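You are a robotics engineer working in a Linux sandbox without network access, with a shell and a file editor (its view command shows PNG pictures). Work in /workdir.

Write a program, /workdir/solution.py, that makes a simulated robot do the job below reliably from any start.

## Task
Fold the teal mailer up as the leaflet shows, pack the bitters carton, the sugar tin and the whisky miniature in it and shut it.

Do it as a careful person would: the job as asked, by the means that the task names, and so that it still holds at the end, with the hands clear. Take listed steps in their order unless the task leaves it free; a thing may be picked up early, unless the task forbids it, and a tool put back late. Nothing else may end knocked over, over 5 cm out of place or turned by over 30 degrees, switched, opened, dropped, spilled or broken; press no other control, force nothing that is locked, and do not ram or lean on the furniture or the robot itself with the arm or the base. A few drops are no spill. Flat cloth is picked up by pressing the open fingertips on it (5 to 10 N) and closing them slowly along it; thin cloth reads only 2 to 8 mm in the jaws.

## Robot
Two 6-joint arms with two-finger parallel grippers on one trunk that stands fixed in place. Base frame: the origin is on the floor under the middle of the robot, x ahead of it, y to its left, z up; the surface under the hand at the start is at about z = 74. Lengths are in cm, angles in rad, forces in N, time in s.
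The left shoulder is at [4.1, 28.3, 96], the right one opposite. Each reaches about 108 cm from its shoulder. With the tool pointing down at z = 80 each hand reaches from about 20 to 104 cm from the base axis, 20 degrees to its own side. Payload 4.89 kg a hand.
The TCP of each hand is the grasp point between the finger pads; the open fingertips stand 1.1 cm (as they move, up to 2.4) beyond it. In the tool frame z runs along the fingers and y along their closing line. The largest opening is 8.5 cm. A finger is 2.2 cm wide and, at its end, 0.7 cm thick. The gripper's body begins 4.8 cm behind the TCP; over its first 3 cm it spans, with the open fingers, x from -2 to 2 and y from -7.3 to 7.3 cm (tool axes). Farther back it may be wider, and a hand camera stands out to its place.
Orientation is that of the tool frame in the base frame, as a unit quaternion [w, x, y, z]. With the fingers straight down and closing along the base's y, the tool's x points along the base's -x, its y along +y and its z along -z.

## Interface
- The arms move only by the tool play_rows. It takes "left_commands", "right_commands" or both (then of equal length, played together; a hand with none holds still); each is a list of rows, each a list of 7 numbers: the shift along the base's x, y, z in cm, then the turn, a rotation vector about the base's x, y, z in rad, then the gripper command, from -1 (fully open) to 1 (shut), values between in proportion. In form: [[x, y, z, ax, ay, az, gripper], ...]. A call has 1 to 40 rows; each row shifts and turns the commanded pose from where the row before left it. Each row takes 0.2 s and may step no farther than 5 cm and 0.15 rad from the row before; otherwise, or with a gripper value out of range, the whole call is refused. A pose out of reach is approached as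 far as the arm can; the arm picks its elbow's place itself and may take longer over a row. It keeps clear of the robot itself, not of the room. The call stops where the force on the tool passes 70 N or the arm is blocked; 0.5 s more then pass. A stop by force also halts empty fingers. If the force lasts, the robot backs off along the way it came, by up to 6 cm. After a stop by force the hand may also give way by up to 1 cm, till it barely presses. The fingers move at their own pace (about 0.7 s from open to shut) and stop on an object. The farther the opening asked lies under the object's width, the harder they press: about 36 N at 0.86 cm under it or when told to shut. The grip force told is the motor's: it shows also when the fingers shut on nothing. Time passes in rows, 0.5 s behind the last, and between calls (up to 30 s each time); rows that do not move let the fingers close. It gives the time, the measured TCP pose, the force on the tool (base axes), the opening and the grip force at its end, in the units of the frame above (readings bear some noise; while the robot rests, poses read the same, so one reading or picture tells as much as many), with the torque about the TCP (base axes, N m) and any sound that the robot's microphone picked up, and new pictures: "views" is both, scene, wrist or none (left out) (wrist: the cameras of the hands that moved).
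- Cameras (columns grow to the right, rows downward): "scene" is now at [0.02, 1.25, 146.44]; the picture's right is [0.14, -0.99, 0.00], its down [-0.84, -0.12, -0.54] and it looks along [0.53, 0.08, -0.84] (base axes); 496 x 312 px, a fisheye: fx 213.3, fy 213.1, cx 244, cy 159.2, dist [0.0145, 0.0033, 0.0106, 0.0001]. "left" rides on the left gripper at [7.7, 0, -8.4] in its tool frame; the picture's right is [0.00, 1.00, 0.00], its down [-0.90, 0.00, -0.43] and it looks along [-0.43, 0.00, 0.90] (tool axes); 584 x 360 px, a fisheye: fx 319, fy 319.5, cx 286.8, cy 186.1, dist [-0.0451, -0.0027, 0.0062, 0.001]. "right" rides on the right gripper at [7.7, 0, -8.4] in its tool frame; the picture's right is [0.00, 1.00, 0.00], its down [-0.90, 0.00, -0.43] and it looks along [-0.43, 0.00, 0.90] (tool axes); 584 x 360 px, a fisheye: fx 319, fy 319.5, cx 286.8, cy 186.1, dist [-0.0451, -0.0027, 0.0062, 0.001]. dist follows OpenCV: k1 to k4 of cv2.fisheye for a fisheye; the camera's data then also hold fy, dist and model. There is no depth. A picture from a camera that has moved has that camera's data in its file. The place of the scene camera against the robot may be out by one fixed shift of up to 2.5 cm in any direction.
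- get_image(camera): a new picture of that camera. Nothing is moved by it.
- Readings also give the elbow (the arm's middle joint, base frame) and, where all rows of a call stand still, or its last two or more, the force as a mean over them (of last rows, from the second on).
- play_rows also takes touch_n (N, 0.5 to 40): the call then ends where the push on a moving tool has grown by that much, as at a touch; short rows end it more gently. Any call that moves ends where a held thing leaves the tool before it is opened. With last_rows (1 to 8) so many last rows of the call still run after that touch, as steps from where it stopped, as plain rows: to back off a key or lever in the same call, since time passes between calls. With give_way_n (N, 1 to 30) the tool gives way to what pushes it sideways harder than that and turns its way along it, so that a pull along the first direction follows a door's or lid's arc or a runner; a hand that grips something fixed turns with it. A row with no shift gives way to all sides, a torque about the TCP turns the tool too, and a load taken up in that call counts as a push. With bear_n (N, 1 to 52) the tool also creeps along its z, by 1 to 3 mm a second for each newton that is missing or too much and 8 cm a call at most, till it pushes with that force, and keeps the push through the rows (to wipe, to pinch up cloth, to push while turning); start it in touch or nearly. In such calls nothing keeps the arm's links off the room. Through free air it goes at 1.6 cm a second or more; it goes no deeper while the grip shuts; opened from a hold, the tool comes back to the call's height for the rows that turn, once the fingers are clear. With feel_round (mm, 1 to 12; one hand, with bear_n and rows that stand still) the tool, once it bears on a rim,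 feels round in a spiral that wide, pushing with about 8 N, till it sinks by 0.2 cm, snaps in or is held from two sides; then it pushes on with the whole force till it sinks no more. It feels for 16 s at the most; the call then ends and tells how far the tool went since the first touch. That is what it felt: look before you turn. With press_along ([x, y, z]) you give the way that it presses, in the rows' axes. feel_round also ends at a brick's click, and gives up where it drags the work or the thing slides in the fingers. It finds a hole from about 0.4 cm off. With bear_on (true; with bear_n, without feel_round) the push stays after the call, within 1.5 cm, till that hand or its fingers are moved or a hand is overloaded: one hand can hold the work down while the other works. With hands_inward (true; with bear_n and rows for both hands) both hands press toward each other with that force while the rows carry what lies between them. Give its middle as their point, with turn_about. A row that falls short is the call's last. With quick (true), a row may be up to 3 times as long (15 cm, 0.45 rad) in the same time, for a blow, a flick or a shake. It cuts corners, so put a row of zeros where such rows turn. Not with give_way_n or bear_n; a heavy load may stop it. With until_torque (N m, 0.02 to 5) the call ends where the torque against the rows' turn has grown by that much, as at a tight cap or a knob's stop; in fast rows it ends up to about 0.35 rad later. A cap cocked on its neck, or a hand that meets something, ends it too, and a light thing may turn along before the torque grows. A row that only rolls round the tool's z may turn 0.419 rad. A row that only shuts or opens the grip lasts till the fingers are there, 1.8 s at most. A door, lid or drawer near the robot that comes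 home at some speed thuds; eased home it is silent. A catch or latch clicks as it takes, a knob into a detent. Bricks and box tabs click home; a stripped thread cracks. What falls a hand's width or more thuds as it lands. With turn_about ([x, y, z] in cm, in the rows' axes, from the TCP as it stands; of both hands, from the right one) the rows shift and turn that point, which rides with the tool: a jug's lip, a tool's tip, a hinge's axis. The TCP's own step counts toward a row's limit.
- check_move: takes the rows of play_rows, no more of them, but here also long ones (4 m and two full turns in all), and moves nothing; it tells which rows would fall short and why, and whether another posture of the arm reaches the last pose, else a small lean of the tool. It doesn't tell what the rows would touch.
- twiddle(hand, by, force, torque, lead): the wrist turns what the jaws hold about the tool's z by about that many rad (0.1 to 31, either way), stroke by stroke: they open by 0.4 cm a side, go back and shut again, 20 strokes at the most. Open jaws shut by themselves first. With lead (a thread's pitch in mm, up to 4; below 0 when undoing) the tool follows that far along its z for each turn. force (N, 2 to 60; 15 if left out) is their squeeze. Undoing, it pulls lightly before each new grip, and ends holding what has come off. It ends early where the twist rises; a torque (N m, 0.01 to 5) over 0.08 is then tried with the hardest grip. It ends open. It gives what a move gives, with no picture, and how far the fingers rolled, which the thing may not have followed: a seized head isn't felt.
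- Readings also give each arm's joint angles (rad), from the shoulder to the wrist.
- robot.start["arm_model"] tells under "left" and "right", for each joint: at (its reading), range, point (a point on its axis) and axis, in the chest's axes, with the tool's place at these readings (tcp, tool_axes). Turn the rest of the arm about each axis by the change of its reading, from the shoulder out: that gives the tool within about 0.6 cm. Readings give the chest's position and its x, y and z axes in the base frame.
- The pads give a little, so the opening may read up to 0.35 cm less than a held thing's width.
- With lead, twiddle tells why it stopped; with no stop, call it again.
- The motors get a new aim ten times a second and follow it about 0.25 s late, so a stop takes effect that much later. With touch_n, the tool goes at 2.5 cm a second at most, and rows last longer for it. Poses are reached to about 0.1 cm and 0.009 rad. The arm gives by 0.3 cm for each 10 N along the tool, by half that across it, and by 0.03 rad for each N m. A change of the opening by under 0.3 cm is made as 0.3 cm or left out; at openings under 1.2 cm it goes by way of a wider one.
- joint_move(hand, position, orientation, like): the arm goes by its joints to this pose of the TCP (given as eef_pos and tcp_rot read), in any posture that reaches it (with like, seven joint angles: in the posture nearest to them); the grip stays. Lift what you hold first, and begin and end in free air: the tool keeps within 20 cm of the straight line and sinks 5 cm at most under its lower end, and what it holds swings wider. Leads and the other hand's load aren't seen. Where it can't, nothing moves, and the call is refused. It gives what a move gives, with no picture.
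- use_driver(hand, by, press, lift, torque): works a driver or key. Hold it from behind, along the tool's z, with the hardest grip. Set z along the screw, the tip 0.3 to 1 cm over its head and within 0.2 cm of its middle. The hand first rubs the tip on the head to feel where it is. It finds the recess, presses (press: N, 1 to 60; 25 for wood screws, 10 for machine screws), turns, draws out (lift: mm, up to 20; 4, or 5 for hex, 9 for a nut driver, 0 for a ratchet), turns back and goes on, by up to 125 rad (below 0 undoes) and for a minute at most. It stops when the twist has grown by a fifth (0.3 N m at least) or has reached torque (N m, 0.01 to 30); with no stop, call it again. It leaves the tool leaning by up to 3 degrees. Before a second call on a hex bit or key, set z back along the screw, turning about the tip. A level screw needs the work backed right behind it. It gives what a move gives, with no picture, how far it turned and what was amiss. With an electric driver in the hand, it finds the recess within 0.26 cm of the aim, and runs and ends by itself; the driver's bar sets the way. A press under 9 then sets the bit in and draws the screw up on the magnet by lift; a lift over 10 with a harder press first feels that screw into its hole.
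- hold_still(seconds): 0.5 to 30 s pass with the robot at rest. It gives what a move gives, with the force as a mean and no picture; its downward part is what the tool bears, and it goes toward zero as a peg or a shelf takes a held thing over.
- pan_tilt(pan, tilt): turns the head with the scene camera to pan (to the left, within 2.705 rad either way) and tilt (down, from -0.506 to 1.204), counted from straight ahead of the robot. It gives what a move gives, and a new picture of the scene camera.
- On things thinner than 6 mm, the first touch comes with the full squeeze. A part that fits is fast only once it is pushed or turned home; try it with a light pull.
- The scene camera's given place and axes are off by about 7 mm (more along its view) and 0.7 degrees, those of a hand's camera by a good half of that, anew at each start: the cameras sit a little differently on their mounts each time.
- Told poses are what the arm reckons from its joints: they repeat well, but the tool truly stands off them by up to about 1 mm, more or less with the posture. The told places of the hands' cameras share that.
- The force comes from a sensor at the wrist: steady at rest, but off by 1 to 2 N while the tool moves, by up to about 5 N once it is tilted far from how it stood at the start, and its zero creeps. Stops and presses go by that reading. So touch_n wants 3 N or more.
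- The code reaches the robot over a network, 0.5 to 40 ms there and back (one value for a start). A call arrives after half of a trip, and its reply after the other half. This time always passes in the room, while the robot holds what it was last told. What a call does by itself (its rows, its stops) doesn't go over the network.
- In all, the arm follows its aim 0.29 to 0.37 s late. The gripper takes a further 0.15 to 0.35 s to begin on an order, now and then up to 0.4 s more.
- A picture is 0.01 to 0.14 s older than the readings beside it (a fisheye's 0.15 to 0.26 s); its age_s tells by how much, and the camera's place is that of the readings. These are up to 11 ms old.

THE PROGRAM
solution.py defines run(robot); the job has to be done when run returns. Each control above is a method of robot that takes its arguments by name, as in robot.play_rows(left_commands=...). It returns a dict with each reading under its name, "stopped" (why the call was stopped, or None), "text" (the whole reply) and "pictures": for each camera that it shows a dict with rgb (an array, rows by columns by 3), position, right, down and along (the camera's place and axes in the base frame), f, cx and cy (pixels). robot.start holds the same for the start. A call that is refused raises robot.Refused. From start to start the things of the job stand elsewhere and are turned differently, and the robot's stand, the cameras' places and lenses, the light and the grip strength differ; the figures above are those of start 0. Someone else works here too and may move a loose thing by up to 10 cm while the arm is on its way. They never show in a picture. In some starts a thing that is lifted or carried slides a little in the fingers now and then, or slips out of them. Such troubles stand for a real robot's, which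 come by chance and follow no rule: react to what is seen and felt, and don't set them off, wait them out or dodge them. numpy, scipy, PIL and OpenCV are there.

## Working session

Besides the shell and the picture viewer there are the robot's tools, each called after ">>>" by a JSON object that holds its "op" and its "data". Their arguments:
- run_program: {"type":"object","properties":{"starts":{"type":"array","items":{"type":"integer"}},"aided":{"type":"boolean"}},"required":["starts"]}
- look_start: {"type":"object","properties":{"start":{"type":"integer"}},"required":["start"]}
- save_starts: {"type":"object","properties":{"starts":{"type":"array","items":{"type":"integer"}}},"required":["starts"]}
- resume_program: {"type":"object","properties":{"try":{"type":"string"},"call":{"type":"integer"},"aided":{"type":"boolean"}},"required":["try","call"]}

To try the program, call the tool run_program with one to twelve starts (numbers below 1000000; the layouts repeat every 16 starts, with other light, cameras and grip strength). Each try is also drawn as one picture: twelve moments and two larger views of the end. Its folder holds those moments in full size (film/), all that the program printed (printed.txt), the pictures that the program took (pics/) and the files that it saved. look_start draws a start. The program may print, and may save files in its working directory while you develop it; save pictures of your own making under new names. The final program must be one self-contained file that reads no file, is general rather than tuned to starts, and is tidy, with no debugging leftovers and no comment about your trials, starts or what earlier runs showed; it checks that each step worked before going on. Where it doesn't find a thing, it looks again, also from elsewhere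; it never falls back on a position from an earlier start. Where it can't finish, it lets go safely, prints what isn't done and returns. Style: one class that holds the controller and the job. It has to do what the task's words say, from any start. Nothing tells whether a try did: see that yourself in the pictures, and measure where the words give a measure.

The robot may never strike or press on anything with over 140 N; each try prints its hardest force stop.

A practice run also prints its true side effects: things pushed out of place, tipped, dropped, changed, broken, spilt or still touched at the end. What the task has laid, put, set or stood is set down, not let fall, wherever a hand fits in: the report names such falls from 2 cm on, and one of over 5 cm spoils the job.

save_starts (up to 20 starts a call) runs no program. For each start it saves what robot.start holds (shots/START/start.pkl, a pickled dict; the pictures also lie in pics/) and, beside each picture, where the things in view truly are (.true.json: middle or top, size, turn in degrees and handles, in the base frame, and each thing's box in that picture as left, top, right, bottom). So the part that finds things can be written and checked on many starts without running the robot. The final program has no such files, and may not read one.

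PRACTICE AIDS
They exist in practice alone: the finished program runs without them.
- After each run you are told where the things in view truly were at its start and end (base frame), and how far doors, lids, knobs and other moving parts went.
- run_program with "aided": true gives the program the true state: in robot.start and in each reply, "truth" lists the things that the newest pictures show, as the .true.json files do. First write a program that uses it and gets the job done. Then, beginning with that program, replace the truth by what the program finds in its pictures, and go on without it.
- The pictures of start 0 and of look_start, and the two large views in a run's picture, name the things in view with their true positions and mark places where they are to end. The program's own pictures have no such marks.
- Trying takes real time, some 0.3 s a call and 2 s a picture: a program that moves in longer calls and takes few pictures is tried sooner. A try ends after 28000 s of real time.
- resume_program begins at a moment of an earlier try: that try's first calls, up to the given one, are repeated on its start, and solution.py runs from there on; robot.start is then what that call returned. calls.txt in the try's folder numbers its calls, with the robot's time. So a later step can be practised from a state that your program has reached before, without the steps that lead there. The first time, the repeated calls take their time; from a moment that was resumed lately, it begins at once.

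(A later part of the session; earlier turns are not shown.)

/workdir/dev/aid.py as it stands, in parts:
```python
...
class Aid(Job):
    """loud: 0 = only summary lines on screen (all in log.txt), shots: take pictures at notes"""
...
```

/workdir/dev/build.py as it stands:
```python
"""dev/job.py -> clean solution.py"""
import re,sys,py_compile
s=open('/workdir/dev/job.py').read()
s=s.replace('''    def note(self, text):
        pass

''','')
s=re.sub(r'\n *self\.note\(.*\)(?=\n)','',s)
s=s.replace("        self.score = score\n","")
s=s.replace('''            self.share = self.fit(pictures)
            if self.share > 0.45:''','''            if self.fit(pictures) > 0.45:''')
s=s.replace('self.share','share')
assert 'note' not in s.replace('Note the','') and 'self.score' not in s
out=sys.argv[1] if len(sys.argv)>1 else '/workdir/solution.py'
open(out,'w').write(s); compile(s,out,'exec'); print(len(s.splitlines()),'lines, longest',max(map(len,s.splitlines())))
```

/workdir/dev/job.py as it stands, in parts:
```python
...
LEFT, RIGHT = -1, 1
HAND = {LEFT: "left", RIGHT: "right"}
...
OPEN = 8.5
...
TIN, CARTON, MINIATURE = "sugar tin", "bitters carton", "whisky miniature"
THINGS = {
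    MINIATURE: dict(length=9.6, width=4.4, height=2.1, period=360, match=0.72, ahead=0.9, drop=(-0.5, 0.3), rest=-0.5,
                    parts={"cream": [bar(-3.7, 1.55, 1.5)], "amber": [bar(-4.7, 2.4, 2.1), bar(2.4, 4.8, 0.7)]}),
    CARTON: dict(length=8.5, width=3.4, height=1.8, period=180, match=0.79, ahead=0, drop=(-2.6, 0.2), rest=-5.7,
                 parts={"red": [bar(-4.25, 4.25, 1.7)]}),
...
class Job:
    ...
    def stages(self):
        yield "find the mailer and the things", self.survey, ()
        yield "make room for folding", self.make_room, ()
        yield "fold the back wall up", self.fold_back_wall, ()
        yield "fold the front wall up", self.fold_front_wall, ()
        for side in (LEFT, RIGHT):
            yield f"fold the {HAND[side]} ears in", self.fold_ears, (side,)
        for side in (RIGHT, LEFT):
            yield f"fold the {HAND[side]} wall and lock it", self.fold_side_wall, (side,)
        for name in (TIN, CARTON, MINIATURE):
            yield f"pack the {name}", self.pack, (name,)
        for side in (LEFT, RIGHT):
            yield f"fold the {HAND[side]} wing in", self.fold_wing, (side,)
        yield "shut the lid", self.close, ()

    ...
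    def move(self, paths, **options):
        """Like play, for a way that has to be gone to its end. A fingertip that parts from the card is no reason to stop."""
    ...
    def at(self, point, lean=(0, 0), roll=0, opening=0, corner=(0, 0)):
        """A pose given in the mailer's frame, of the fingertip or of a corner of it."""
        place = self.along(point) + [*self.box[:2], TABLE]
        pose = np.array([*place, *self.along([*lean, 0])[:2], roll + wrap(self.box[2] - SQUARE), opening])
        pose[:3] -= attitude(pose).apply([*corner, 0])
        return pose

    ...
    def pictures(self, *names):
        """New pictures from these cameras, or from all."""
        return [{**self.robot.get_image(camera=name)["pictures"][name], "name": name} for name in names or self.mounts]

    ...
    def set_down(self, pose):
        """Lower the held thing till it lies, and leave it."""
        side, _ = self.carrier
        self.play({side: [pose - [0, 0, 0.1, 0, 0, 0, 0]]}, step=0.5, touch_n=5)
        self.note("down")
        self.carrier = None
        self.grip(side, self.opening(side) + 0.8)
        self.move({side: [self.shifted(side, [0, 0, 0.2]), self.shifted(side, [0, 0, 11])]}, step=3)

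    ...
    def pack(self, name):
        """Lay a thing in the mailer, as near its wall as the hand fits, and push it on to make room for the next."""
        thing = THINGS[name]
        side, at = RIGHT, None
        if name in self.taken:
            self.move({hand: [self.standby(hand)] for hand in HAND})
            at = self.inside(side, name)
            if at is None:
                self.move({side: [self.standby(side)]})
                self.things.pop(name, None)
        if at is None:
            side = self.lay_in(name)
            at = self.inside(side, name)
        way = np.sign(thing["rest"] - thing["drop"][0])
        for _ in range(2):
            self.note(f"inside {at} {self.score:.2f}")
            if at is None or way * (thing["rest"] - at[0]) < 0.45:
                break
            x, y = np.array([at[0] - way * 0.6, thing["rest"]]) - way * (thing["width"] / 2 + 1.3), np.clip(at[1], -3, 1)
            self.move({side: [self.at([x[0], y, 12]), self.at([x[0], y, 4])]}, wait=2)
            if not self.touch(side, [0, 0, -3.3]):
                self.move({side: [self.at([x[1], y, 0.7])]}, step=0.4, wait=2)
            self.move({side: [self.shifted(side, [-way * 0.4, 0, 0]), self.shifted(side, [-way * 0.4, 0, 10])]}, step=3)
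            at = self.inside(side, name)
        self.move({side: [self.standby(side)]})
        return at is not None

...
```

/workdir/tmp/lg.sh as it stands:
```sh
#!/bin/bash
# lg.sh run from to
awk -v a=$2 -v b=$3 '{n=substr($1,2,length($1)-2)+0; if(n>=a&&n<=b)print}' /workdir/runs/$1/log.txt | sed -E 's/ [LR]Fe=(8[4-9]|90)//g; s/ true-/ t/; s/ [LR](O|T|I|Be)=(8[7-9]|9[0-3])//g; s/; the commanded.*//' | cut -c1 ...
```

>>> {"op": "run_program", "data": {"starts": [8,7,9,11,14,15], "aided": true}}

```text
start 8: the program ran to its end; ended at 669 s after 349 calls; force stops 0; side effects: none; picture: runs/049_start8/film.png
truly, at the start (base frame, cm): teal mailer middle [66.1, 3.9, 74.1], turned -154.0 degrees; bitters carton middle [70.5, -39.7, 74.9], turned 91.0 degrees; teal mailer inside top [66.2, 3.5, 74.3], turned -154.0 degrees; sugar tin middle [65.2, -26.5, 74.9], turned 100.0 degrees; whisky miniature middle [55.8, 30.3, 75.0], turned -166.0 degrees; teal mailer front wall middle [62.2, 11.9, 74.1], turned to 0.0 degrees (shut 90.0, open 0.0); teal mailer left front ear middle [72.6, 16.8, 74.1], turned to -0.0 degrees (shut 90.0, open 0.0); teal mailer tuck flap middle [77.4, -19.5, 74.1], turned to -0.0 degrees (shut 90.0, open 0.0); teal mailer right front ear middle [51.9, 6.8, 74.1], turned to -0.0 degrees (shut 90.0, open 0.0); teal mailer right lid wing middle [64.2, -16.6, 74.1], turned to 0.0 degrees (shut 90.0, open 0.0); teal mailer left outer wall middle [77.4, 9.4, 74.1], turned to -0.0 degrees (shut 90.0, open 0.0); teal mailer lid middle [73.7, -12.0, 74.1], turned to -0.0 degrees (shut 90.0, open 0.0); teal mailer right outer wall middle [54.7, -1.6, 74.1], turned to -0.0 degrees (shut 90.0, open 0.0); teal mailer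 left wall top middle [80.6, 10.9, 74.1], turned to 0.0 degrees (shut 90.0, open 0.0); teal mailer right wall top middle [51.5, -3.1, 74.1], turned to 0.0 degrees (shut 90.0, open 0.0); leaflet middle [97.6, -14.1, 87.3], turned -107.0 degrees
truly, at the end (base frame, cm): teal mailer left wall top middle [54.9, 9.3, 80.6], turned to 93.6 degrees (shut 90.0, open 0.0); teal mailer right wall top middle [55.3, -8.8, 80.6], turned to 92.6 degrees (shut 90.0, open 0.0); teal mailer left lid wing middle [55.0, 8.5, 78.0], turned to 89.1 degrees (shut 90.0, open 0.0); teal mailer right lid wing middle [55.4, -8.0, 78.0], turned to 89.1 degrees (shut 90.0, open 0.0); teal mailer left outer wall middle [54.9, 9.6, 77.4], turned to 89.6 degrees (shut 90.0, open 0.0); teal mailer right outer wall middle [55.3, -9.1, 77.4], turned to 89.6 degrees (shut 90.0, open 0.0); teal mailer right inner wall middle [55.3, -8.4, 77.4], turned to 86.8 degrees (shut 90.0, open 0.0); teal mailer left inner wall middle [54.9, 8.9, 77.4], turned to 85.8 degrees (shut 90.0, open 0.0); teal mailer lid middle [55.1, 0.2, 80.4], turned to 91.2 degrees (shut 90.0, open 0.0); teal mailer front wall middle [49.4, 0.1, 77.4], turned to 89.3 degrees (shut 90.0, open 0.0); teal mailer back wall middle [60.7, 0.4, 77.4], turned to 91.0 degrees (shut 90.0, open 0.0)
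truly, parts that move: teal mailer front wall turns from 90 (shut) to 0 (open) degrees: 0 at the start, -3.5 to 143.6 on the way, 89.3 at the end; teal mailer left front ear turns from 90 (shut) to 0 (open) degrees: -0 at the start, -19.6 to 152.8 on the way, 89.5 at the end; teal mailer tuck flap turns from 90 (shut) to 0 (open) degrees: -0 at the start, -0 to 126.3 on the way, 88.4 at the end; teal mailer right front ear turns from 90 (shut) to 0 (open) degrees: -0 at the start, -19.6 to 152.4 on the way, 89.5 at the end; teal mailer right lid wing turns from 90 (shut) to 0 (open) degrees: 0 at the start, 0 to 150.7 on the way, 89.1 at the end; teal mailer left outer wall turns from 90 (shut) to 0 (open) degrees: -0 at the start, -0.1 to 90.4 on the way, 89.6 at the end; teal mailer lid turns from 90 (shut) to 0 (open) degrees: -0 at the start, -3 to 91.2 on the way, 91.2 at the end; teal mailer right outer wall turns from 90 (shut) to 0 (open) degrees: -0 at the start, -0 to 90.4 on the way, 89.6 at the end
[16] survey 0.94 edge 43.0 [ 66.03 3.91 -154.17] true-[ 0.1 -0. 0.2]
Letting go: stopped in row 8 (right hand): the held thing left the tool; the commanded pose is now the measured one
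[250] == pack('bitters carton',) False t=482 real 41
[349] END whi@[-0.7 0.1 1.3] bit@[-5.7 0.5 1.2] sug@[ 4.9 -2. 1.2]

start 7: the program ran to its end; ended at 603 s after 303 calls; force stops 0; side effects: none; picture: runs/049_start7/film.png
truly, at the start (base frame, cm): teal mailer middle [68.2, -1.1, 74.1], turned -104.0 degrees; bitters carton middle [91.1, -24.7, 74.9], turned 106.0 degrees; teal mailer inside top [68.6, -1.2, 74.3], turned -104.0 degrees; sugar tin middle [74.2, -40.8, 74.9], turned -62.0 degrees; whisky miniature middle [73.6, 28.8, 75.0], turned 44.0 degrees; teal mailer right inner wall middle [63.3, -20.2, 74.1], turned to 0.0 degrees (shut 90.0, open 0.0); teal mailer right wall top middle [64.2, -16.7, 74.1], turned to 0.0 degrees (shut 90.0, open 0.0); teal mailer left inner wall middle [73.1, 18.0, 74.1], turned to 0.0 degrees (shut 90.0, open 0.0); teal mailer left wall top middle [72.2, 14.6, 74.1], turned to 0.0 degrees (shut 90.0, open 0.0); teal mailer right outer wall middle [65.1, -13.3, 74.1], turned to -0.0 degrees (shut 90.0, open 0.0); teal mailer left outer wall middle [71.3, 11.1, 74.1], turned to -0.0 degrees (shut 90.0, open 0.0); teal mailer left front ear middle [62.6, 12.2, 74.1], turned to -0.0 degrees (shut 90.0, open 0.0); teal mailer right back ear middle [73.9, -14.4, 74.1], turned to 0.0 degrees (shut 90.0, open 0.0); teal mailer right front ear middle [56.9, -10.0, 74.1], turned to -0.0 degrees (shut 90.0, open 0.0); teal mailer left back ear middle [79.6, 7.9, 74.1], turned to 0.0 degrees (shut 90.0, open 0.0); teal mailer right lid wing middle [82.7, -15.7, 74.1], turned to 0.0 degrees (shut 90.0, open 0.0)
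truly, at the end (base frame, cm): teal mailer left wall top middle [60.2, 9.0, 80.6], turned to 92.5 degrees (shut 90.0, open 0.0); teal mailer right wall top middle [60.5, -9.0, 80.6], turned to 92.2 degrees (shut 90.0, open 0.0); teal mailer left lid wing middle [60.3, 8.2, 78.1], turned to 89.1 degrees (shut 90.0, open 0.0); teal mailer right lid wing middle [60.5, -8.3, 78.1], turned to 89.1 degrees (shut 90.0, open 0.0); teal mailer left outer wall middle [60.2, 9.3, 77.4], turned to 89.6 degrees (shut 90.0, open 0.0); teal mailer right outer wall middle [60.5, -9.4, 77.4], turned to 89.6 degrees (shut 90.0, open 0.0); teal mailer left inner wall middle [60.2, 8.6, 77.4], turned to 86.8 degrees (shut 90.0, open 0.0); teal mailer right inner wall middle [60.5, -8.7, 77.4], turned to 87.2 degrees (shut 90.0, open 0.0); teal mailer lid middle [60.4, 0.0, 80.5], turned to 90.3 degrees (shut 90.0, open 0.0); teal mailer front wall middle [54.7, -0.1, 77.4], turned to 89.3 degrees (shut 90.0, open 0.0); teal mailer back wall middle [65.9, 0.1, 77.4], turned to 91.1 degrees (shut 90.0, open 0.0)
truly, parts that move: teal mailer right inner wall turns from 90 (shut) to 0 (open) degrees: 0 at the start, 0 to 109.1 on the way, 87.2 at the end; teal mailer right wall top turns from 90 (shut) to 0 (open) degrees: 0 at the start, -0.8 to 94.1 on the way, 92.2 at the end; teal mailer left inner wall turns from 90 (shut) to 0 (open) degrees: 0 at the start, 0 to 108.4 on the way, 86.8 at the end; teal mailer left wall top turns from 90 (shut) to 0 (open) degrees: 0 at the start, -0.2 to 99.4 on the way, 92.5 at the end; teal mailer right outer wall turns from 90 (shut) to 0 (open) degrees: -0 at the start, -0.1 to 90.3 on the way, 89.6 at the end; teal mailer left outer wall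 turns from 90 (shut) to 0 (open) degrees: -0 at the start, -0 to 90.4 on the way, 89.6 at the end; teal mailer left front ear turns from 90 (shut) to 0 (open) degrees: -0 at the start, -14.8 to 151.1 on the way, 89.5 at the end; teal mailer right back ear turns from 90 (shut) to 0 (open) degrees: 0 at the start, -32.6 to 146.4 on the way, 89.5 at the end
[16] survey 0.92 edge 53.0 [ 68.19 -1.02 -104.19] true-[ 0. -0.1 0.2]
[303] END whi@[-0.5 0.6 1.3] bit@[-6.1 0.5 1.2] sug@[ 4.8 -2.2 1.2]

start 9: the program ran to its end; ended at 623 s after 313 calls; force stops 0; side effects: none; picture: runs/049_start9/film.png
truly, at the start (base frame, cm): teal mailer middle [63.2, -0.3, 74.1], turned -110.0 degrees; bitters carton middle [71.6, -30.6, 74.9], turned 12.0 degrees; teal mailer inside top [63.5, -0.5, 74.3], turned -110.0 degrees; sugar tin middle [50.7, -33.4, 74.9], turned 163.0 degrees; whisky miniature middle [52.6, 25.8, 75.0], turned -103.0 degrees; teal mailer left front ear middle [58.9, 13.5, 74.1], turned to -0.0 degrees (shut 90.0, open 0.0); teal mailer front wall middle [54.8, 2.7, 74.1], turned to 0.0 degrees (shut 90.0, open 0.0); teal mailer left outer wall middle [67.5, 11.5, 74.1], turned to -0.0 degrees (shut 90.0, open 0.0); teal mailer left wall top middle [68.8, 14.8, 74.1], turned to 0.0 degrees (shut 90.0, open 0.0); teal mailer left inner wall middle [70.0, 18.1, 74.1], turned to 0.0 degrees (shut 90.0, open 0.0); teal mailer right inner wall middle [56.3, -18.8, 74.1], turned to 0.0 degrees (shut 90.0, open 0.0); teal mailer left back ear middle [75.4, 7.4, 74.1], turned to 0.0 degrees (shut 90.0, open 0.0); teal mailer right wall top middle [57.5, -15.5, 74.1], turned to 0.0 degrees (shut 90.0, open 0.0); teal mailer right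 front ear middle [50.9, -8.1, 74.1], turned to -0.0 degrees (shut 90.0, open 0.0); teal mailer right outer wall middle [58.8, -12.1, 74.1], turned to -0.0 degrees (shut 90.0, open 0.0); teal mailer back wall middle [71.5, -3.4, 74.1], turned to -0.0 degrees (shut 90.0, open 0.0)
truly, at the end (base frame, cm): teal mailer right wall top middle [55.0, -8.6, 80.6], turned to 92.4 degrees (shut 90.0, open 0.0); teal mailer left wall top middle [54.9, 9.5, 80.6], turned to 92.7 degrees (shut 90.0, open 0.0); teal mailer right lid wing middle [55.1, -7.8, 78.0], turned to 89.1 degrees (shut 90.0, open 0.0); teal mailer left lid wing middle [55.0, 8.6, 78.0], turned to 90.3 degrees (shut 90.0, open 0.0); teal mailer right outer wall middle [55.0, -8.9, 77.4], turned to 89.6 degrees (shut 90.0, open 0.0); teal mailer left outer wall middle [54.9, 9.8, 77.4], turned to 89.6 degrees (shut 90.0, open 0.0); teal mailer right inner wall middle [55.0, -8.2, 77.4], turned to 87.0 degrees (shut 90.0, open 0.0); teal mailer left inner wall middle [54.9, 9.1, 77.4], turned to 86.6 degrees (shut 90.0, open 0.0); teal mailer lid middle [55.0, 0.4, 80.4], turned to 90.9 degrees (shut 90.0, open 0.0); teal mailer front wall middle [49.3, 0.4, 77.4], turned to 89.2 degrees (shut 90.0, open 0.0); teal mailer back wall middle [60.5, 0.5, 77.4], turned to 91.2 degrees (shut 90.0, open 0.0)
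truly, parts that move: teal mailer left front ear turns from 90 (shut) to 0 (open) degrees: -0 at the start, -21.7 to 153 on the way, 89.5 at the end; teal mailer front wall turns from 90 (shut) to 0 (open) degrees: 0 at the start, -3.7 to 144.3 on the way, 89.2 at the end; teal mailer left outer wall turns from 90 (shut) to 0 (open) degrees: -0 at the start, -0 to 90.4 on the way, 89.6 at the end; teal mailer left wall top turns from 90 (shut) to 0 (open) degrees: 0 at the start, -0.6 to 99.4 on the way, 92.7 at the end; teal mailer left inner wall turns from 90 (shut) to 0 (open) degrees: 0 at the start, 0 to 106.3 on the way, 86.6 at the end; teal mailer right inner wall turns from 90 (shut) to 0 (open) degrees: 0 at the start, 0 to 109.4 on the way, 87 at the end; teal mailer left back ear turns from 90 (shut) to 0 (open) degrees: 0 at the start, -32.8 to 148.8 on the way, 89.5 at the end; teal mailer right wall top turns from 90 (shut) to 0 (open) degrees: 0 at the start, -0.8 to 99.1 on the way, 92.4 at the end
[16] survey 0.93 edge 43.2 [ 63.17 -0.45 -110.26] true-[0. 0.2 0.3]
[313] END whi@[-0.5 0.3 1.3] bit@[-6.2 0.5 1.2] sug@[ 4.7 -2. 1.2]

start 11: the program ran to its end; ended at 627 s after 319 calls; force stops 0; side effects: none; picture: runs/049_start11/film.png
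truly, at the start (base frame, cm): teal mailer middle [57.1, 5.6, 74.1], turned -101.0 degrees; bitters carton middle [73.3, -25.9, 74.9], turned 167.0 degrees; teal mailer inside top [57.5, 5.5, 74.3], turned -101.0 degrees; sugar tin middle [86.6, -13.8, 74.9], turned 34.0 degrees; whisky miniature middle [71.7, 34.9, 75.0], turned 3.0 degrees; teal mailer right inner wall middle [53.4, -13.8, 74.1], turned to 0.0 degrees (shut 90.0, open 0.0); teal mailer right wall top middle [54.1, -10.3, 74.1], turned to 0.0 degrees (shut 90.0, open 0.0); teal mailer right outer wall middle [54.7, -6.8, 74.1], turned to -0.0 degrees (shut 90.0, open 0.0); teal mailer right back ear middle [63.6, -7.4, 74.1], turned to 0.0 degrees (shut 90.0, open 0.0); teal mailer left inner wall middle [60.8, 24.9, 74.1], turned to 0.0 degrees (shut 90.0, open 0.0); teal mailer left wall top middle [60.1, 21.5, 74.1], turned to 0.0 degrees (shut 90.0, open 0.0); teal mailer right lid wing middle [72.5, -8.2, 74.1], turned to 0.0 degrees (shut 90.0, open 0.0); teal mailer right front ear middle [46.3, -4.1, 74.1], turned to -0.0 degrees (shut 90.0, open 0.0); teal mailer left back ear middle [67.9, 15.2, 74.1], turned to 0.0 degrees (shut 90.0, open 0.0); teal mailer left outer wall middle [59.5, 17.9, 74.1], turned to -0.0 degrees (shut 90.0, open 0.0); teal mailer left lid wing middle [76.4, 12.7, 74.1], turned to 0.0 degrees (shut 90.0, open 0.0)
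truly, at the end (base frame, cm): teal mailer left wall top middle [56.0, 8.9, 80.6], turned to 92.8 degrees (shut 90.0, open 0.0); teal mailer right wall top middle [55.9, -9.2, 80.6], turned to 92.5 degrees (shut 90.0, open 0.0); teal mailer left lid wing middle [56.1, 8.1, 78.2], turned to 89.6 degrees (shut 90.0, open 0.0); teal mailer right lid wing middle [56.0, -8.4, 78.2], turned to 89.0 degrees (shut 90.0, open 0.0); teal mailer left outer wall middle [56.0, 9.2, 77.4], turned to 89.6 degrees (shut 90.0, open 0.0); teal mailer right outer wall middle [55.9, -9.5, 77.4], turned to 89.6 degrees (shut 90.0, open 0.0); teal mailer left inner wall middle [56.0, 8.5, 77.4], turned to 86.6 degrees (shut 90.0, open 0.0); teal mailer right inner wall middle [55.9, -8.8, 77.4], turned to 86.9 degrees (shut 90.0, open 0.0); teal mailer lid middle [56.0, -0.1, 80.6], turned to 89.5 degrees (shut 90.0, open 0.0); teal mailer tuck flap middle [50.6, -0.1, 77.6], turned to 90.1 degrees (shut 90.0, open 0.0); teal mailer front wall middle [50.3, -0.1, 77.4], turned to 89.3 degrees (shut 90.0, open 0.0); teal mailer back wall middle [61.6, -0.2, 77.4], turned to 91.0 degrees (shut 90.0, open 0.0)
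truly, parts that move: teal mailer right inner wall turns from 90 (shut) to 0 (open) degrees: 0 at the start, 0 to 108.3 on the way, 86.9 at the end; teal mailer right wall top turns from 90 (shut) to 0 (open) degrees: 0 at the start, -0.8 to 98.7 on the way, 92.5 at the end; teal mailer right outer wall turns from 90 (shut) to 0 (open) degrees: -0 at the start, -0 to 90.4 on the way, 89.6 at the end; teal mailer right back ear turns from 90 (shut) to 0 (open) degrees: 0 at the start, -33.1 to 146.8 on the way, 89.5 at the end; teal mailer left inner wall turns from 90 (shut) to 0 (open) degrees: 0 at the start, 0 to 104.2 on the way, 86.6 at the end; teal mailer left wall top turns from 90 (shut) to 0 (open) degrees: 0 at the start, -0.3 to 99.4 on the way, 92.8 at the end; teal mailer right lid wing turns from 90 (shut) to 0 (open) degrees: 0 at the start, 0 to 150.2 on the way, 89 at the end; teal mailer right front ear turns from 90 (shut) to 0 (open) degrees: -0 at the start, -18.4 to 152.2 on the way, 89.5 at the end
[16] survey 0.91 edge 48.0 [ 57.09 5.54 -100.84] true-[ 0. 0.1 -0.2]
[319] END whi@[-0.5 0.5 1.3] bit@[-6.2 0.5 1.2] sug@[ 4.9 -1.9 1.2]

start 14: the program ran to its end; ended at 639 s after 323 calls; force stops 0; side effects: none; picture: runs/049_start14/film.png
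truly, at the start (base frame, cm): teal mailer middle [61.2, -1.7, 74.1], turned -115.0 degrees; bitters carton middle [57.6, -31.5, 74.9], turned 154.0 degrees; teal mailer inside top [61.5, -1.9, 74.3], turned -115.0 degrees; sugar tin middle [49.0, -43.7, 74.9], turned 85.0 degrees; whisky miniature middle [49.1, 31.5, 75.0], turned -107.0 degrees; teal mailer left front ear middle [58.0, 12.4, 74.1], turned to -0.0 degrees (shut 90.0, open 0.0); teal mailer front wall middle [53.1, 2.0, 74.1], turned to 0.0 degrees (shut 90.0, open 0.0); teal mailer left outer wall middle [66.4, 9.7, 74.1], turned to -0.0 degrees (shut 90.0, open 0.0); teal mailer left wall top middle [67.9, 13.0, 74.1], turned to 0.0 degrees (shut 90.0, open 0.0); teal mailer left inner wall middle [69.3, 16.2, 74.1], turned to 0.0 degrees (shut 90.0, open 0.0); teal mailer left back ear middle [73.9, 5.1, 74.1], turned to 0.0 degrees (shut 90.0, open 0.0); teal mailer right front ear middle [48.4, -8.6, 74.1], turned to -0.0 degrees (shut 90.0, open 0.0); teal mailer back wall middle [69.3, -5.4, 74.1], turned to -0.0 degrees (shut 90.0, open 0.0); teal mailer right outer wall middle [55.9, -13.2, 74.1], turned to -0.0 degrees (shut 90.0, open 0.0); teal mailer right inner wall middle [53.0, -19.7, 74.1], turned to 0.0 degrees (shut 90.0, open 0.0); teal mailer right wall top middle [54.4, -16.5, 74.1], turned to 0.0 degrees (shut 90.0, open 0.0)
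truly, at the end (base frame, cm): teal mailer left wall top middle [55.7, 9.1, 80.6], turned to 92.7 degrees (shut 90.0, open 0.0); teal mailer right wall top middle [55.5, -8.9, 80.6], turned to 92.4 degrees (shut 90.0, open 0.0); teal mailer left lid wing middle [55.7, 8.4, 78.1], turned to 89.1 degrees (shut 90.0, open 0.0); teal mailer right lid wing middle [55.5, -8.1, 78.1], turned to 89.0 degrees (shut 90.0, open 0.0); teal mailer left outer wall middle [55.7, 9.5, 77.4], turned to 89.6 degrees (shut 90.0, open 0.0); teal mailer right outer wall middle [55.5, -9.2, 77.4], turned to 89.6 degrees (shut 90.0, open 0.0); teal mailer left inner wall middle [55.7, 8.8, 77.4], turned to 86.7 degrees (shut 90.0, open 0.0); teal mailer right inner wall middle [55.5, -8.5, 77.4], turned to 86.9 degrees (shut 90.0, open 0.0); teal mailer lid middle [55.6, 0.1, 80.5], turned to 90.0 degrees (shut 90.0, open 0.0); teal mailer tuck flap middle [50.2, 0.2, 77.5], turned to 89.7 degrees (shut 90.0, open 0.0); teal mailer front wall middle [49.9, 0.2, 77.4], turned to 89.2 degrees (shut 90.0, open 0.0); teal mailer back wall middle [61.2, 0.1, 77.4], turned to 91.1 degrees (shut 90.0, open 0.0)
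truly, parts that move: teal mailer left front ear turns from 90 (shut) to 0 (open) degrees: -0 at the start, -19.1 to 153.3 on the way, 89.5 at the end; teal mailer front wall turns from 90 (shut) to 0 (open) degrees: 0 at the start, -3.7 to 143.4 on the way, 89.2 at the end; teal mailer left outer wall turns from 90 (shut) to 0 (open) degrees: -0 at the start, -0 to 90.4 on the way, 89.6 at the end; teal mailer left wall top turns from 90 (shut) to 0 (open) degrees: 0 at the start, -0.6 to 99.4 on the way, 92.7 at the end; teal mailer left inner wall turns from 90 (shut) to 0 (open) degrees: 0 at the start, 0 to 105.8 on the way, 86.7 at the end; teal mailer left back ear turns from 90 (shut) to 0 (open) degrees: 0 at the start, -33.2 to 146.2 on the way, 89.5 at the end; teal mailer right front ear turns from 90 (shut) to 0 (open) degrees: -0 at the start, -19.1 to 149.1 on the way, 89.5 at the end; teal mailer back wall turns from 90 (shut) to 0 (open) degrees: -0 at the start, -0.6 to 149.9 on the way, 91.1 at the end
[16] survey 0.91 edge 43.0 [ 61.14 -1.74 -114.55] true-[ 0.1 0. -0.5]
[323] END whi@[-0.5 0.4 1.3] bit@[-6.1 0.6 1.2] sug@[ 5. -2. 1.2]

start 15: the program ran to its end; ended at 621 s after 311 calls; force stops 0; side effects: none; picture: runs/049_start15/film.png
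truly, at the start (base frame, cm): teal mailer middle [68.1, 1.7, 74.1], turned -74.0 degrees; bitters carton middle [59.4, -38.2, 74.9], turned 48.0 degrees; teal mailer inside top [68.4, 1.8, 74.3], turned -74.0 degrees; sugar tin middle [59.2, -25.2, 74.9], turned -96.0 degrees; whisky miniature middle [59.7, 35.4, 75.0], turned 91.0 degrees; teal mailer left wall top middle [63.6, 17.2, 74.1], turned to 0.0 degrees (shut 90.0, open 0.0); teal mailer left inner wall middle [62.6, 20.6, 74.1], turned to 0.0 degrees (shut 90.0, open 0.0); teal mailer left outer wall middle [64.6, 13.8, 74.1], turned to -0.0 degrees (shut 90.0, open 0.0); teal mailer left back ear middle [73.3, 15.2, 74.1], turned to 0.0 degrees (shut 90.0, open 0.0); teal mailer left front ear middle [56.4, 10.3, 74.1], turned to -0.0 degrees (shut 90.0, open 0.0); teal mailer left lid wing middle [82.1, 16.8, 74.1], turned to 0.0 degrees (shut 90.0, open 0.0); teal mailer back wall middle [76.6, 4.2, 74.1], turned to -0.0 degrees (shut 90.0, open 0.0); teal mailer front wall middle [59.5, -0.8, 74.1], turned to 0.0 degrees (shut 90.0, open 0.0); teal mailer right inner wall middle [73.5, -17.2, 74.1], turned to 0.0 degrees (shut 90.0, open 0.0); teal mailer lid middle [85.0, 6.6, 74.1], turned to -0.0 degrees (shut 90.0, open 0.0); teal mailer right wall top middle [72.6, -13.9, 74.1], turned to 0.0 degrees (shut 90.0, open 0.0)
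truly, at the end (base frame, cm): teal mailer right wall top middle [55.9, -8.9, 80.6], turned to 92.0 degrees (shut 90.0, open 0.0); teal mailer left wall top middle [55.6, 9.1, 80.6], turned to 92.7 degrees (shut 90.0, open 0.0); teal mailer right lid wing middle [55.9, -8.1, 78.1], turned to 89.1 degrees (shut 90.0, open 0.0); teal mailer left lid wing middle [55.7, 8.3, 78.1], turned to 89.1 degrees (shut 90.0, open 0.0); teal mailer right outer wall middle [55.9, -9.3, 77.4], turned to 89.6 degrees (shut 90.0, open 0.0); teal mailer left outer wall middle [55.6, 9.4, 77.4], turned to 89.6 degrees (shut 90.0, open 0.0); teal mailer right inner wall middle [55.9, -8.5, 77.4], turned to 87.4 degrees (shut 90.0, open 0.0); teal mailer left inner wall middle [55.6, 8.7, 77.4], turned to 86.6 degrees (shut 90.0, open 0.0); teal mailer lid middle [55.8, 0.1, 80.5], turned to 90.8 degrees (shut 90.0, open 0.0); teal mailer front wall middle [50.1, 0.0, 77.4], turned to 89.3 degrees (shut 90.0, open 0.0); teal mailer back wall middle [61.3, 0.2, 77.4], turned to 91.1 degrees (shut 90.0, open 0.0)
truly, parts that move: teal mailer left wall top turns from 90 (shut) to 0 (open) degrees: 0 at the start, -0.3 to 98.7 on the way, 92.7 at the end; teal mailer left inner wall turns from 90 (shut) to 0 (open) degrees: 0 at the start, 0 to 109.3 on the way, 86.6 at the end; teal mailer left outer wall turns from 90 (shut) to 0 (open) degrees: -0 at the start, -0 to 90.4 on the way, 89.6 at the end; teal mailer left back ear turns from 90 (shut) to 0 (open) degrees: 0 at the start, -31.5 to 145.8 on the way, 89.5 at the end; teal mailer left front ear turns from 90 (shut) to 0 (open) degrees: -0 at the start, -20.3 to 152.1 on the way, 89.5 at the end; teal mailer left lid wing turns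 from 90 (shut) to 0 (open) degrees: 0 at the start, 0 to 150.1 on the way, 89.1 at the end; teal mailer back wall turns from 90 (shut) to 0 (open) degrees: -0 at the start, -0.5 to 149.2 on the way, 91.1 at the end; teal mailer front wall turns from 90 (shut) to 0 (open) degrees: 0 at the start, -3.5 to 143.8 on the way, 89.3 at the end
[16] survey 0.89 edge 48.2 [ 68.04 1.83 -73.78] true-[ 0.1 -0.1 -0.2]
[311] END whi@[-0.4 0.4 1.3] bit@[-5.4 0.4 1.2] sug@[ 5. -2.3 1.2]
```

View /workdir/runs/049_start8/film.png

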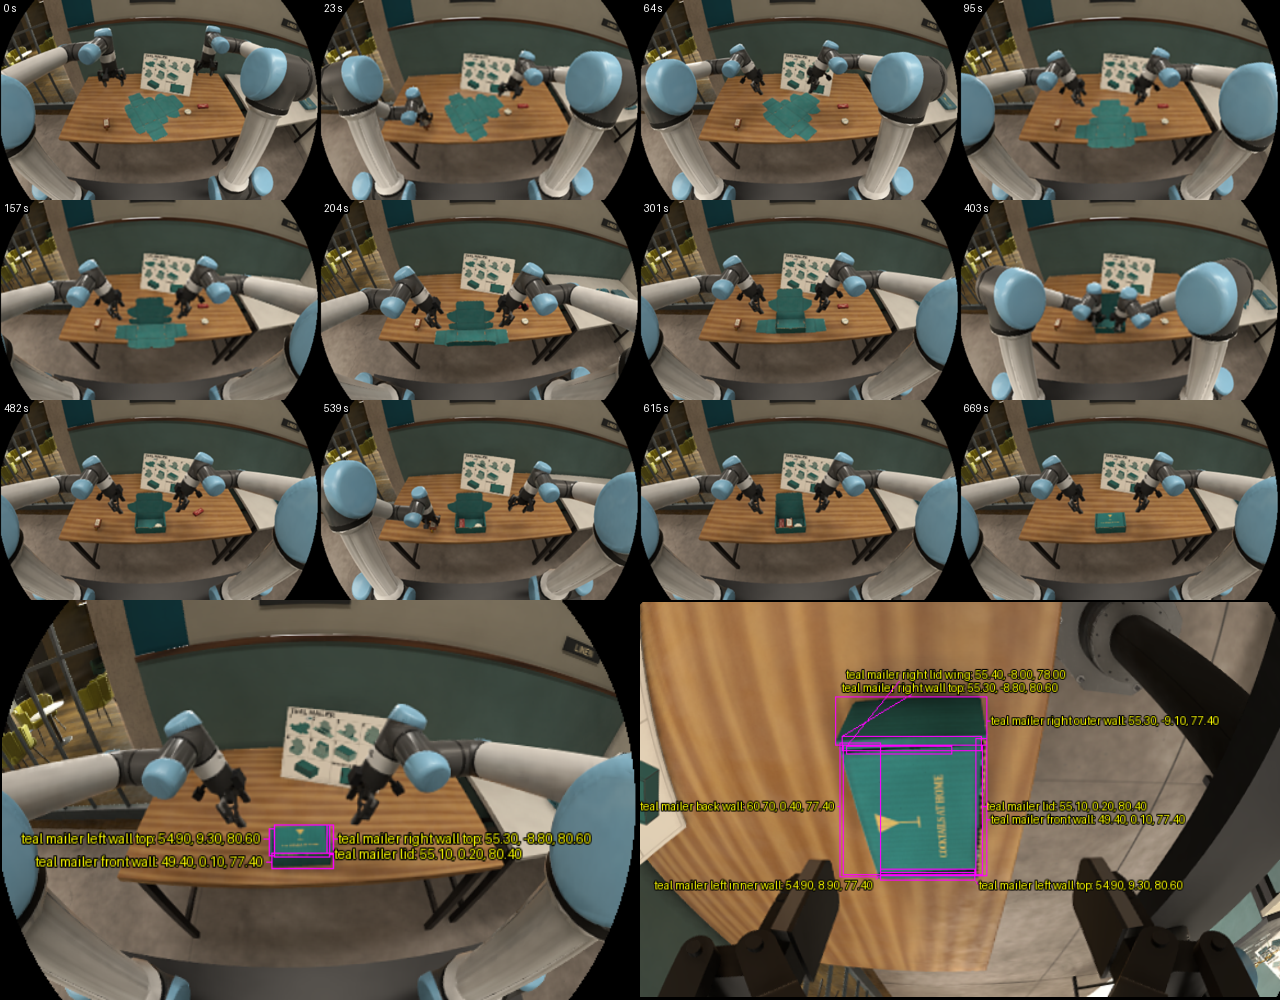

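```bash
cd /workdir; tmp/lg.sh 049_start8 225 295 | sed -E 's/ [LR](T|I)=[0-9]+//g; s/ F=90//; s/ B=89//' | cut -c1-190; ls tmp | grep -i leaf
```

```text
[226] inside [ 1.99 -2.01] 1.00: r[ 0.11 0.78 12.96]F[-0. 0. 1.]w8.5 t[-0.1 0. -0.3] t1 sug@[ 2. -2.1 1.3]/-80t1
[232] inside [ 4.82 -2.1 ] 0.96: r[ 0.13 0.85 12.95]F[-1. 0. 0.]w8.5 t[-0.1 0. -0.3] t1 sug@[ 4.9 -2.2 1.3]/-82t1
[233] == pack('sugar tin',) True t=456 real 63
[235] hover bitters carton [ 70.47 -39.77 90. ] 1.01: r[42.38 14.74 9.95]F[-0. 0. 1.]w6.0 t[-0.1 0. -0.3] sug@[ 4.9 -2.2 1.2]/-82
[237] low [ 70.47 -39.6 90. ] 0.96: r[40.14 15.24 3.11]F[-0. -0. 1.]w6.0 t[-0.1 0. -0.3] sug@[ 4.9 -2.2 1.2]/-82
[242] ! stopped in row 8 (right hand): the held thing left the tool
[250] seen True 0.70 [ 54.91 0.18 -89.62] | t[ 0.1 0. -0.4] sug@[ 4.9 -2. 1.2]/-82
[250] == pack('bitters carton',) False t=482 real 41
[252] hover bitters carton [ 64.72 -34.47 120. ] 1.00: r[34.87 7.21 9.97]F[ 0. -0. 1.]w5.9 t[ 0.1 0. -0.4] sug@[ 4.9 -2. 1.2]/-82
[254] hover bitters carton [ 64.8 -34.47 120. ] 1.00: r[36.88 10.77 9.99]F[-0. -0. -0.]w5.9 t[ 0.1 0. -0.4] sug@[ 4.9 -2. 1.2]/-82
[256] low [ 64.71 -34.38 120. ] 0.96: r[34.7 9.58 3.22]F[-0. -0. 0.]w5.9 t[ 0.1 0. -0.4] sug@[ 4.9 -2. 1.2]/-82
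[264] seen True 0.69 [ 55.13 0.2 -89.92] | t[-0.1 0. -0.1] sug@[ 4.9 -2.2 1.2]/-82
[264] held [ 53.19 -23.86 0. ] 0.92 grip 0.17: r[23.97 -1.8 3.16]F[-0. 0. -0.]w3.4
[266] down: r[-2.63 0.34 0.79]F[1. 1. 1.]w3.4 t[-0.1 0. -0.1] bit@[-2.6 0.4 1.2]/-0 sug@[ 4.9 -2.2 1.2]/-82
[270] inside [-2.5 0.33] 1.00: r[-0.02 0.71 12.97]F[-0. 0. 0.]w8.5 t[-0.1 0. -0.1] bit@[-2.6 0.4 1.2]/-0 sug@[ 4.9 -2.2 1.2]/-82
[276] inside [-5.42 0.26] 0.96: r[-0.03 0.75 12.96]F[-0. 1. -0.]w8.5 t[-0.1 0. -0.1] bit@[-5.6 0.3 1.2]/2 sug@[ 4.9 -2.2 1.2]/-82
[277] == pack('bitters carton',) True t=526 real 66
[279] hover whisky miniature [ 56. 37.16 179. ] 1.01: l[-36.91 4.2 9.98]F[-1. -1. 0.]w7.0 t[-0.1 0. -0.1] bit@[-5.6 0.3 1.2]/2 sug@[ 4.9 -2.2 1.2]/-82
[281] low [ 56.08 37.16 180. ] 0.96: l[-37.01 1.7 3.24]F[-1. -1. -0.]w7.0 t[-0.1 0. -0.1] bit@[-5.6 0.3 1.2]/2 sug@[ 4.9 -2.2 1.2]/-82
[289] seen True 0.69 [ 55.1 0.27 -89.15] | t[-0.1 -0.1 -0.8] bit@[-5.5 0.4 1.2]/1 sug@[ 4.9 -2.3 1.2]/-83
[289] held [ 52.8 24.25 180. ] 0.91 grip 0.67: l[-23.99 -1.27 3.19]F[-1. -1. -1.]w4.4
[291] down: l[-0.57 0.85 1.55]F[-1. -0. 1.]w4.4 t[-0.1 -0.1 -0.8] whi@[-0.6 -0.1 2.2]/0 bit@[-5.5 0.4 1.2]/1 sug@[ 4.9 -2.3 1.2]/-83
[295] inside [-0.58 0.09] 0.95: l[-0. 0.78 12.99]F[-1. -1. -0.]w8.5 t[-0.1 -0.1 -0.8] whi@[-0.6 -0.1 1.3]/-1 bit@[-5.6 0.4 1.2]/0 sug@[ 4.9 -2.3 1.2]/-83
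```

```bash
cd /workdir; cat > solution.py <<'E'
import sys; sys.path.insert(0,'/workdir/dev')
from aid import *
from PIL import Image
def run(robot):
    j=Aid(robot)
    L=[t for t in robot.start['truth'] if t['name']=='leaflet']
    x,y,z=L[0]['centre'] if L else (95,0,87)
    side=LEFT if y>0 else RIGHT
    for k,dz in enumerate((0,)):
        j.move({side:[np.array([x-22,y,z+8+dz,-62,0,0,OPEN])]},wait=3)
        p=j.pictures(HAND[side])[0]
        Image.fromarray(p['rgb']).resize((1168,720),Image.LANCZOS).save(f'leaf{k}.png')
E
ls shots/0 start0; ls tmp | head -80 | tr '\n' ' '
```

```text
shots/0:
pics
start.pkl

start0:
pics
L002.png L003.png L005.png L006.png L007.png a.py all.png cal1.npy cal14.npy cal2.npy cal3.npy cal4.npy cal8.npy dbg.py e.png lg.sh m.png m1.png m2.png mean.npy mont.py o.png plan.py pts.npy reach.py t1.py t2.py t3.py t4.py t5.py t6.py 
```

>>> {"op": "run_program", "data": {"starts": [7], "aided": true}}

```text
start 7: the program ran to its end; ended at 3 s after 2 calls; force stops 0; side effects: none; picture: runs/050_start7/film.png
truly, at the start (base frame, cm): teal mailer middle [68.2, -1.1, 74.1], turned -104.0 degrees; bitters carton middle [91.1, -24.7, 74.9], turned 106.0 degrees; teal mailer inside top [68.6, -1.2, 74.3], turned -104.0 degrees; sugar tin middle [74.2, -40.8, 74.9], turned -62.0 degrees; whisky miniature middle [73.6, 28.8, 75.0], turned 44.0 degrees; teal mailer right inner wall middle [63.3, -20.2, 74.1], turned to 0.0 degrees (shut 90.0, open 0.0); teal mailer right wall top middle [64.2, -16.7, 74.1], turned to 0.0 degrees (shut 90.0, open 0.0); teal mailer left inner wall middle [73.1, 18.0, 74.1], turned to 0.0 degrees (shut 90.0, open 0.0); teal mailer left wall top middle [72.2, 14.6, 74.1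], turned to 0.0 degrees (shut 90.0, open 0.0); teal mailer right outer wall middle [65.1, -13.3, 74.1], turned to -0.0 degrees (shut 90.0, open 0.0); teal mailer left outer wall middle [71.3, 11.1, 74.1], turned to -0.0 degrees (shut 90.0, open 0.0); teal mailer left front ear middle [62.6, 12.2, 74.1], turned to -0.0 degrees (shut 90.0, open 0.0); teal mailer right back ear middle [73.9, -14.4, 74.1], turned to 0.0 degrees (shut 90.0, open 0.0); teal mailer right front ear middle [56.9, -10.0, 74.1], turned to -0.0 degrees (shut 90.0, open 0.0); teal mailer left back ear middle [79.6, 7.9, 74.1], turned to 0.0 degrees (shut 90.0, open 0.0); teal mailer right lid wing middle [82.7, -15.7, 74.1], turned to 0.0 degrees (shut 90.0, open 0.0)
truly, at the end (base frame, cm): teal mailer middle [68.2, -1.1, 74.1], turned -104.0 degrees; bitters carton middle [91.1, -24.7, 74.9], turned 106.0 degrees; teal mailer inside top [68.6, -1.2, 74.3], turned -104.0 degrees; sugar tin middle [74.2, -40.8, 74.9], turned -62.0 degrees; whisky miniature middle [73.6, 28.8, 75.0], turned 44.0 degrees; teal mailer back wall middle [76.9, -3.3, 74.1], turned to -0.0 degrees (shut 90.0, open 0.0); teal mailer left back ear middle [79.6, 7.9, 74.1], turned to 0.0 degrees (shut 90.0, open 0.0); teal mailer left outer wall middle [71.3, 11.1, 74.1], turned to -0.0 degrees (shut 90.0, open 0.0); teal mailer front wall middle [59.6, 1.1, 74.1], turned to 0.0 degrees (shut 90.0, open 0.0); teal mailer lid middle [85.3, -5.4, 74.1], turned to -0.0 degrees (shut 90.0, open 0.0); teal mailer right back ear middle [73.9, -14.4, 74.1], turned to 0.0 degrees (shut 90.0, open 0.0); teal mailer left wall top middle [72.2, 14.6, 74.1], turned to 0.0 degrees (shut 90.0, open 0.0); teal mailer right outer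 wall middle [65.1, -13.3, 74.1], turned to -0.0 degrees (shut 90.0, open 0.0); teal mailer left front ear middle [62.6, 12.2, 74.1], turned to -0.0 degrees (shut 90.0, open 0.0); teal mailer left lid wing middle [87.9, 4.8, 74.1], turned to 0.0 degrees (shut 90.0, open 0.0); teal mailer right front ear middle [56.9, -10.0, 74.1], turned to -0.0 degrees (shut 90.0, open 0.0)
truly, parts that move: teal mailer right inner wall turns from 90 (shut) to 0 (open) degrees: 0 at the start, 0 to 0 on the way, 0 at the end; teal mailer right wall top turns from 90 (shut) to 0 (open) degrees: 0 at the start, 0 to 0 on the way, 0 at the end; teal mailer left inner wall turns from 90 (shut) to 0 (open) degrees: 0 at the start, 0 to 0 on the way, 0 at the end; teal mailer left wall top turns from 90 (shut) to 0 (open) degrees: 0 at the start, 0 to 0 on the way, 0 at the end; teal mailer right outer wall turns from 90 (shut) to 0 (open) degrees: -0 at the start, -0 to -0 on the way, -0 at the end; teal mailer left outer wall turns from 90 (shut) to 0 (open) degrees: -0 at the start, -0 to -0 on the way, -0 at the end; teal mailer left front ear turns from 90 (shut) to 0 (open) degrees: -0 at the start, -0 to -0 on the way, -0 at the end; teal mailer right back ear turns from 90 (shut) to 0 (open) degrees: 0 at the start, 0 to 0 on the way, 0 at the end
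```

View /workdir/runs/050_start7/leaf0.png

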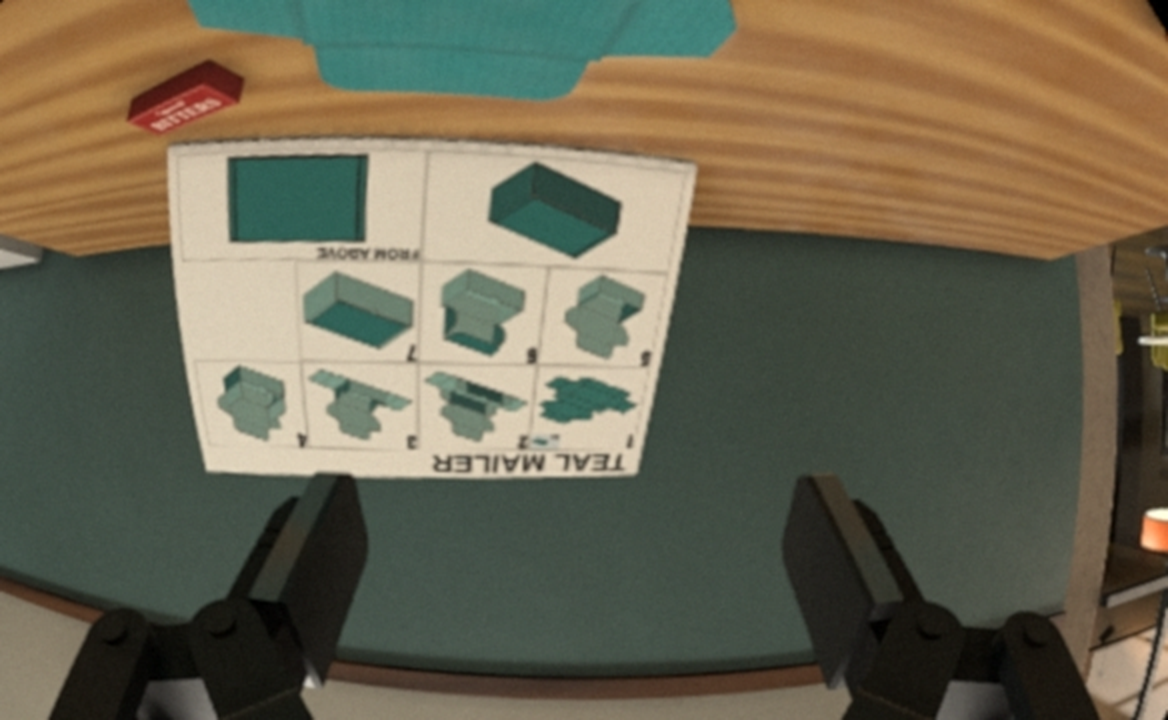

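```bash
cd /workdir; python - <<'E'
s=open('dev/job.py').read()
def rep(a,b,n=1):
    global s
    assert s.count(a)==n,(s.count(a),a)
    s=s.replace(a,b)
rep("for name in (TIN, CARTON, MINIATURE):","for name in (CARTON, TIN, MINIATURE):")
rep("drop=(-0.5, 0.3), rest=-0.5","drop=(-0.4, 0.3), rest=-0.4")
rep("rest=-5.7","rest=-5.9")
rep("at[0] - way * 0.6,","at[0] - way * 0.35,")
rep("step=0.5, touch_n=5)\n        self.note","step=0.5, touch_n=10)\n        self.note")
rep('''            if at is None or way * (thing["rest"] - at[0]) < 0.45:''','''            if at is None or way * (thing["rest"] - at[0]) < 0.55:''')
open('dev/job.py','w').write(s)
E
python dev/build.py
```

```text
1119 lines, longest 149
```

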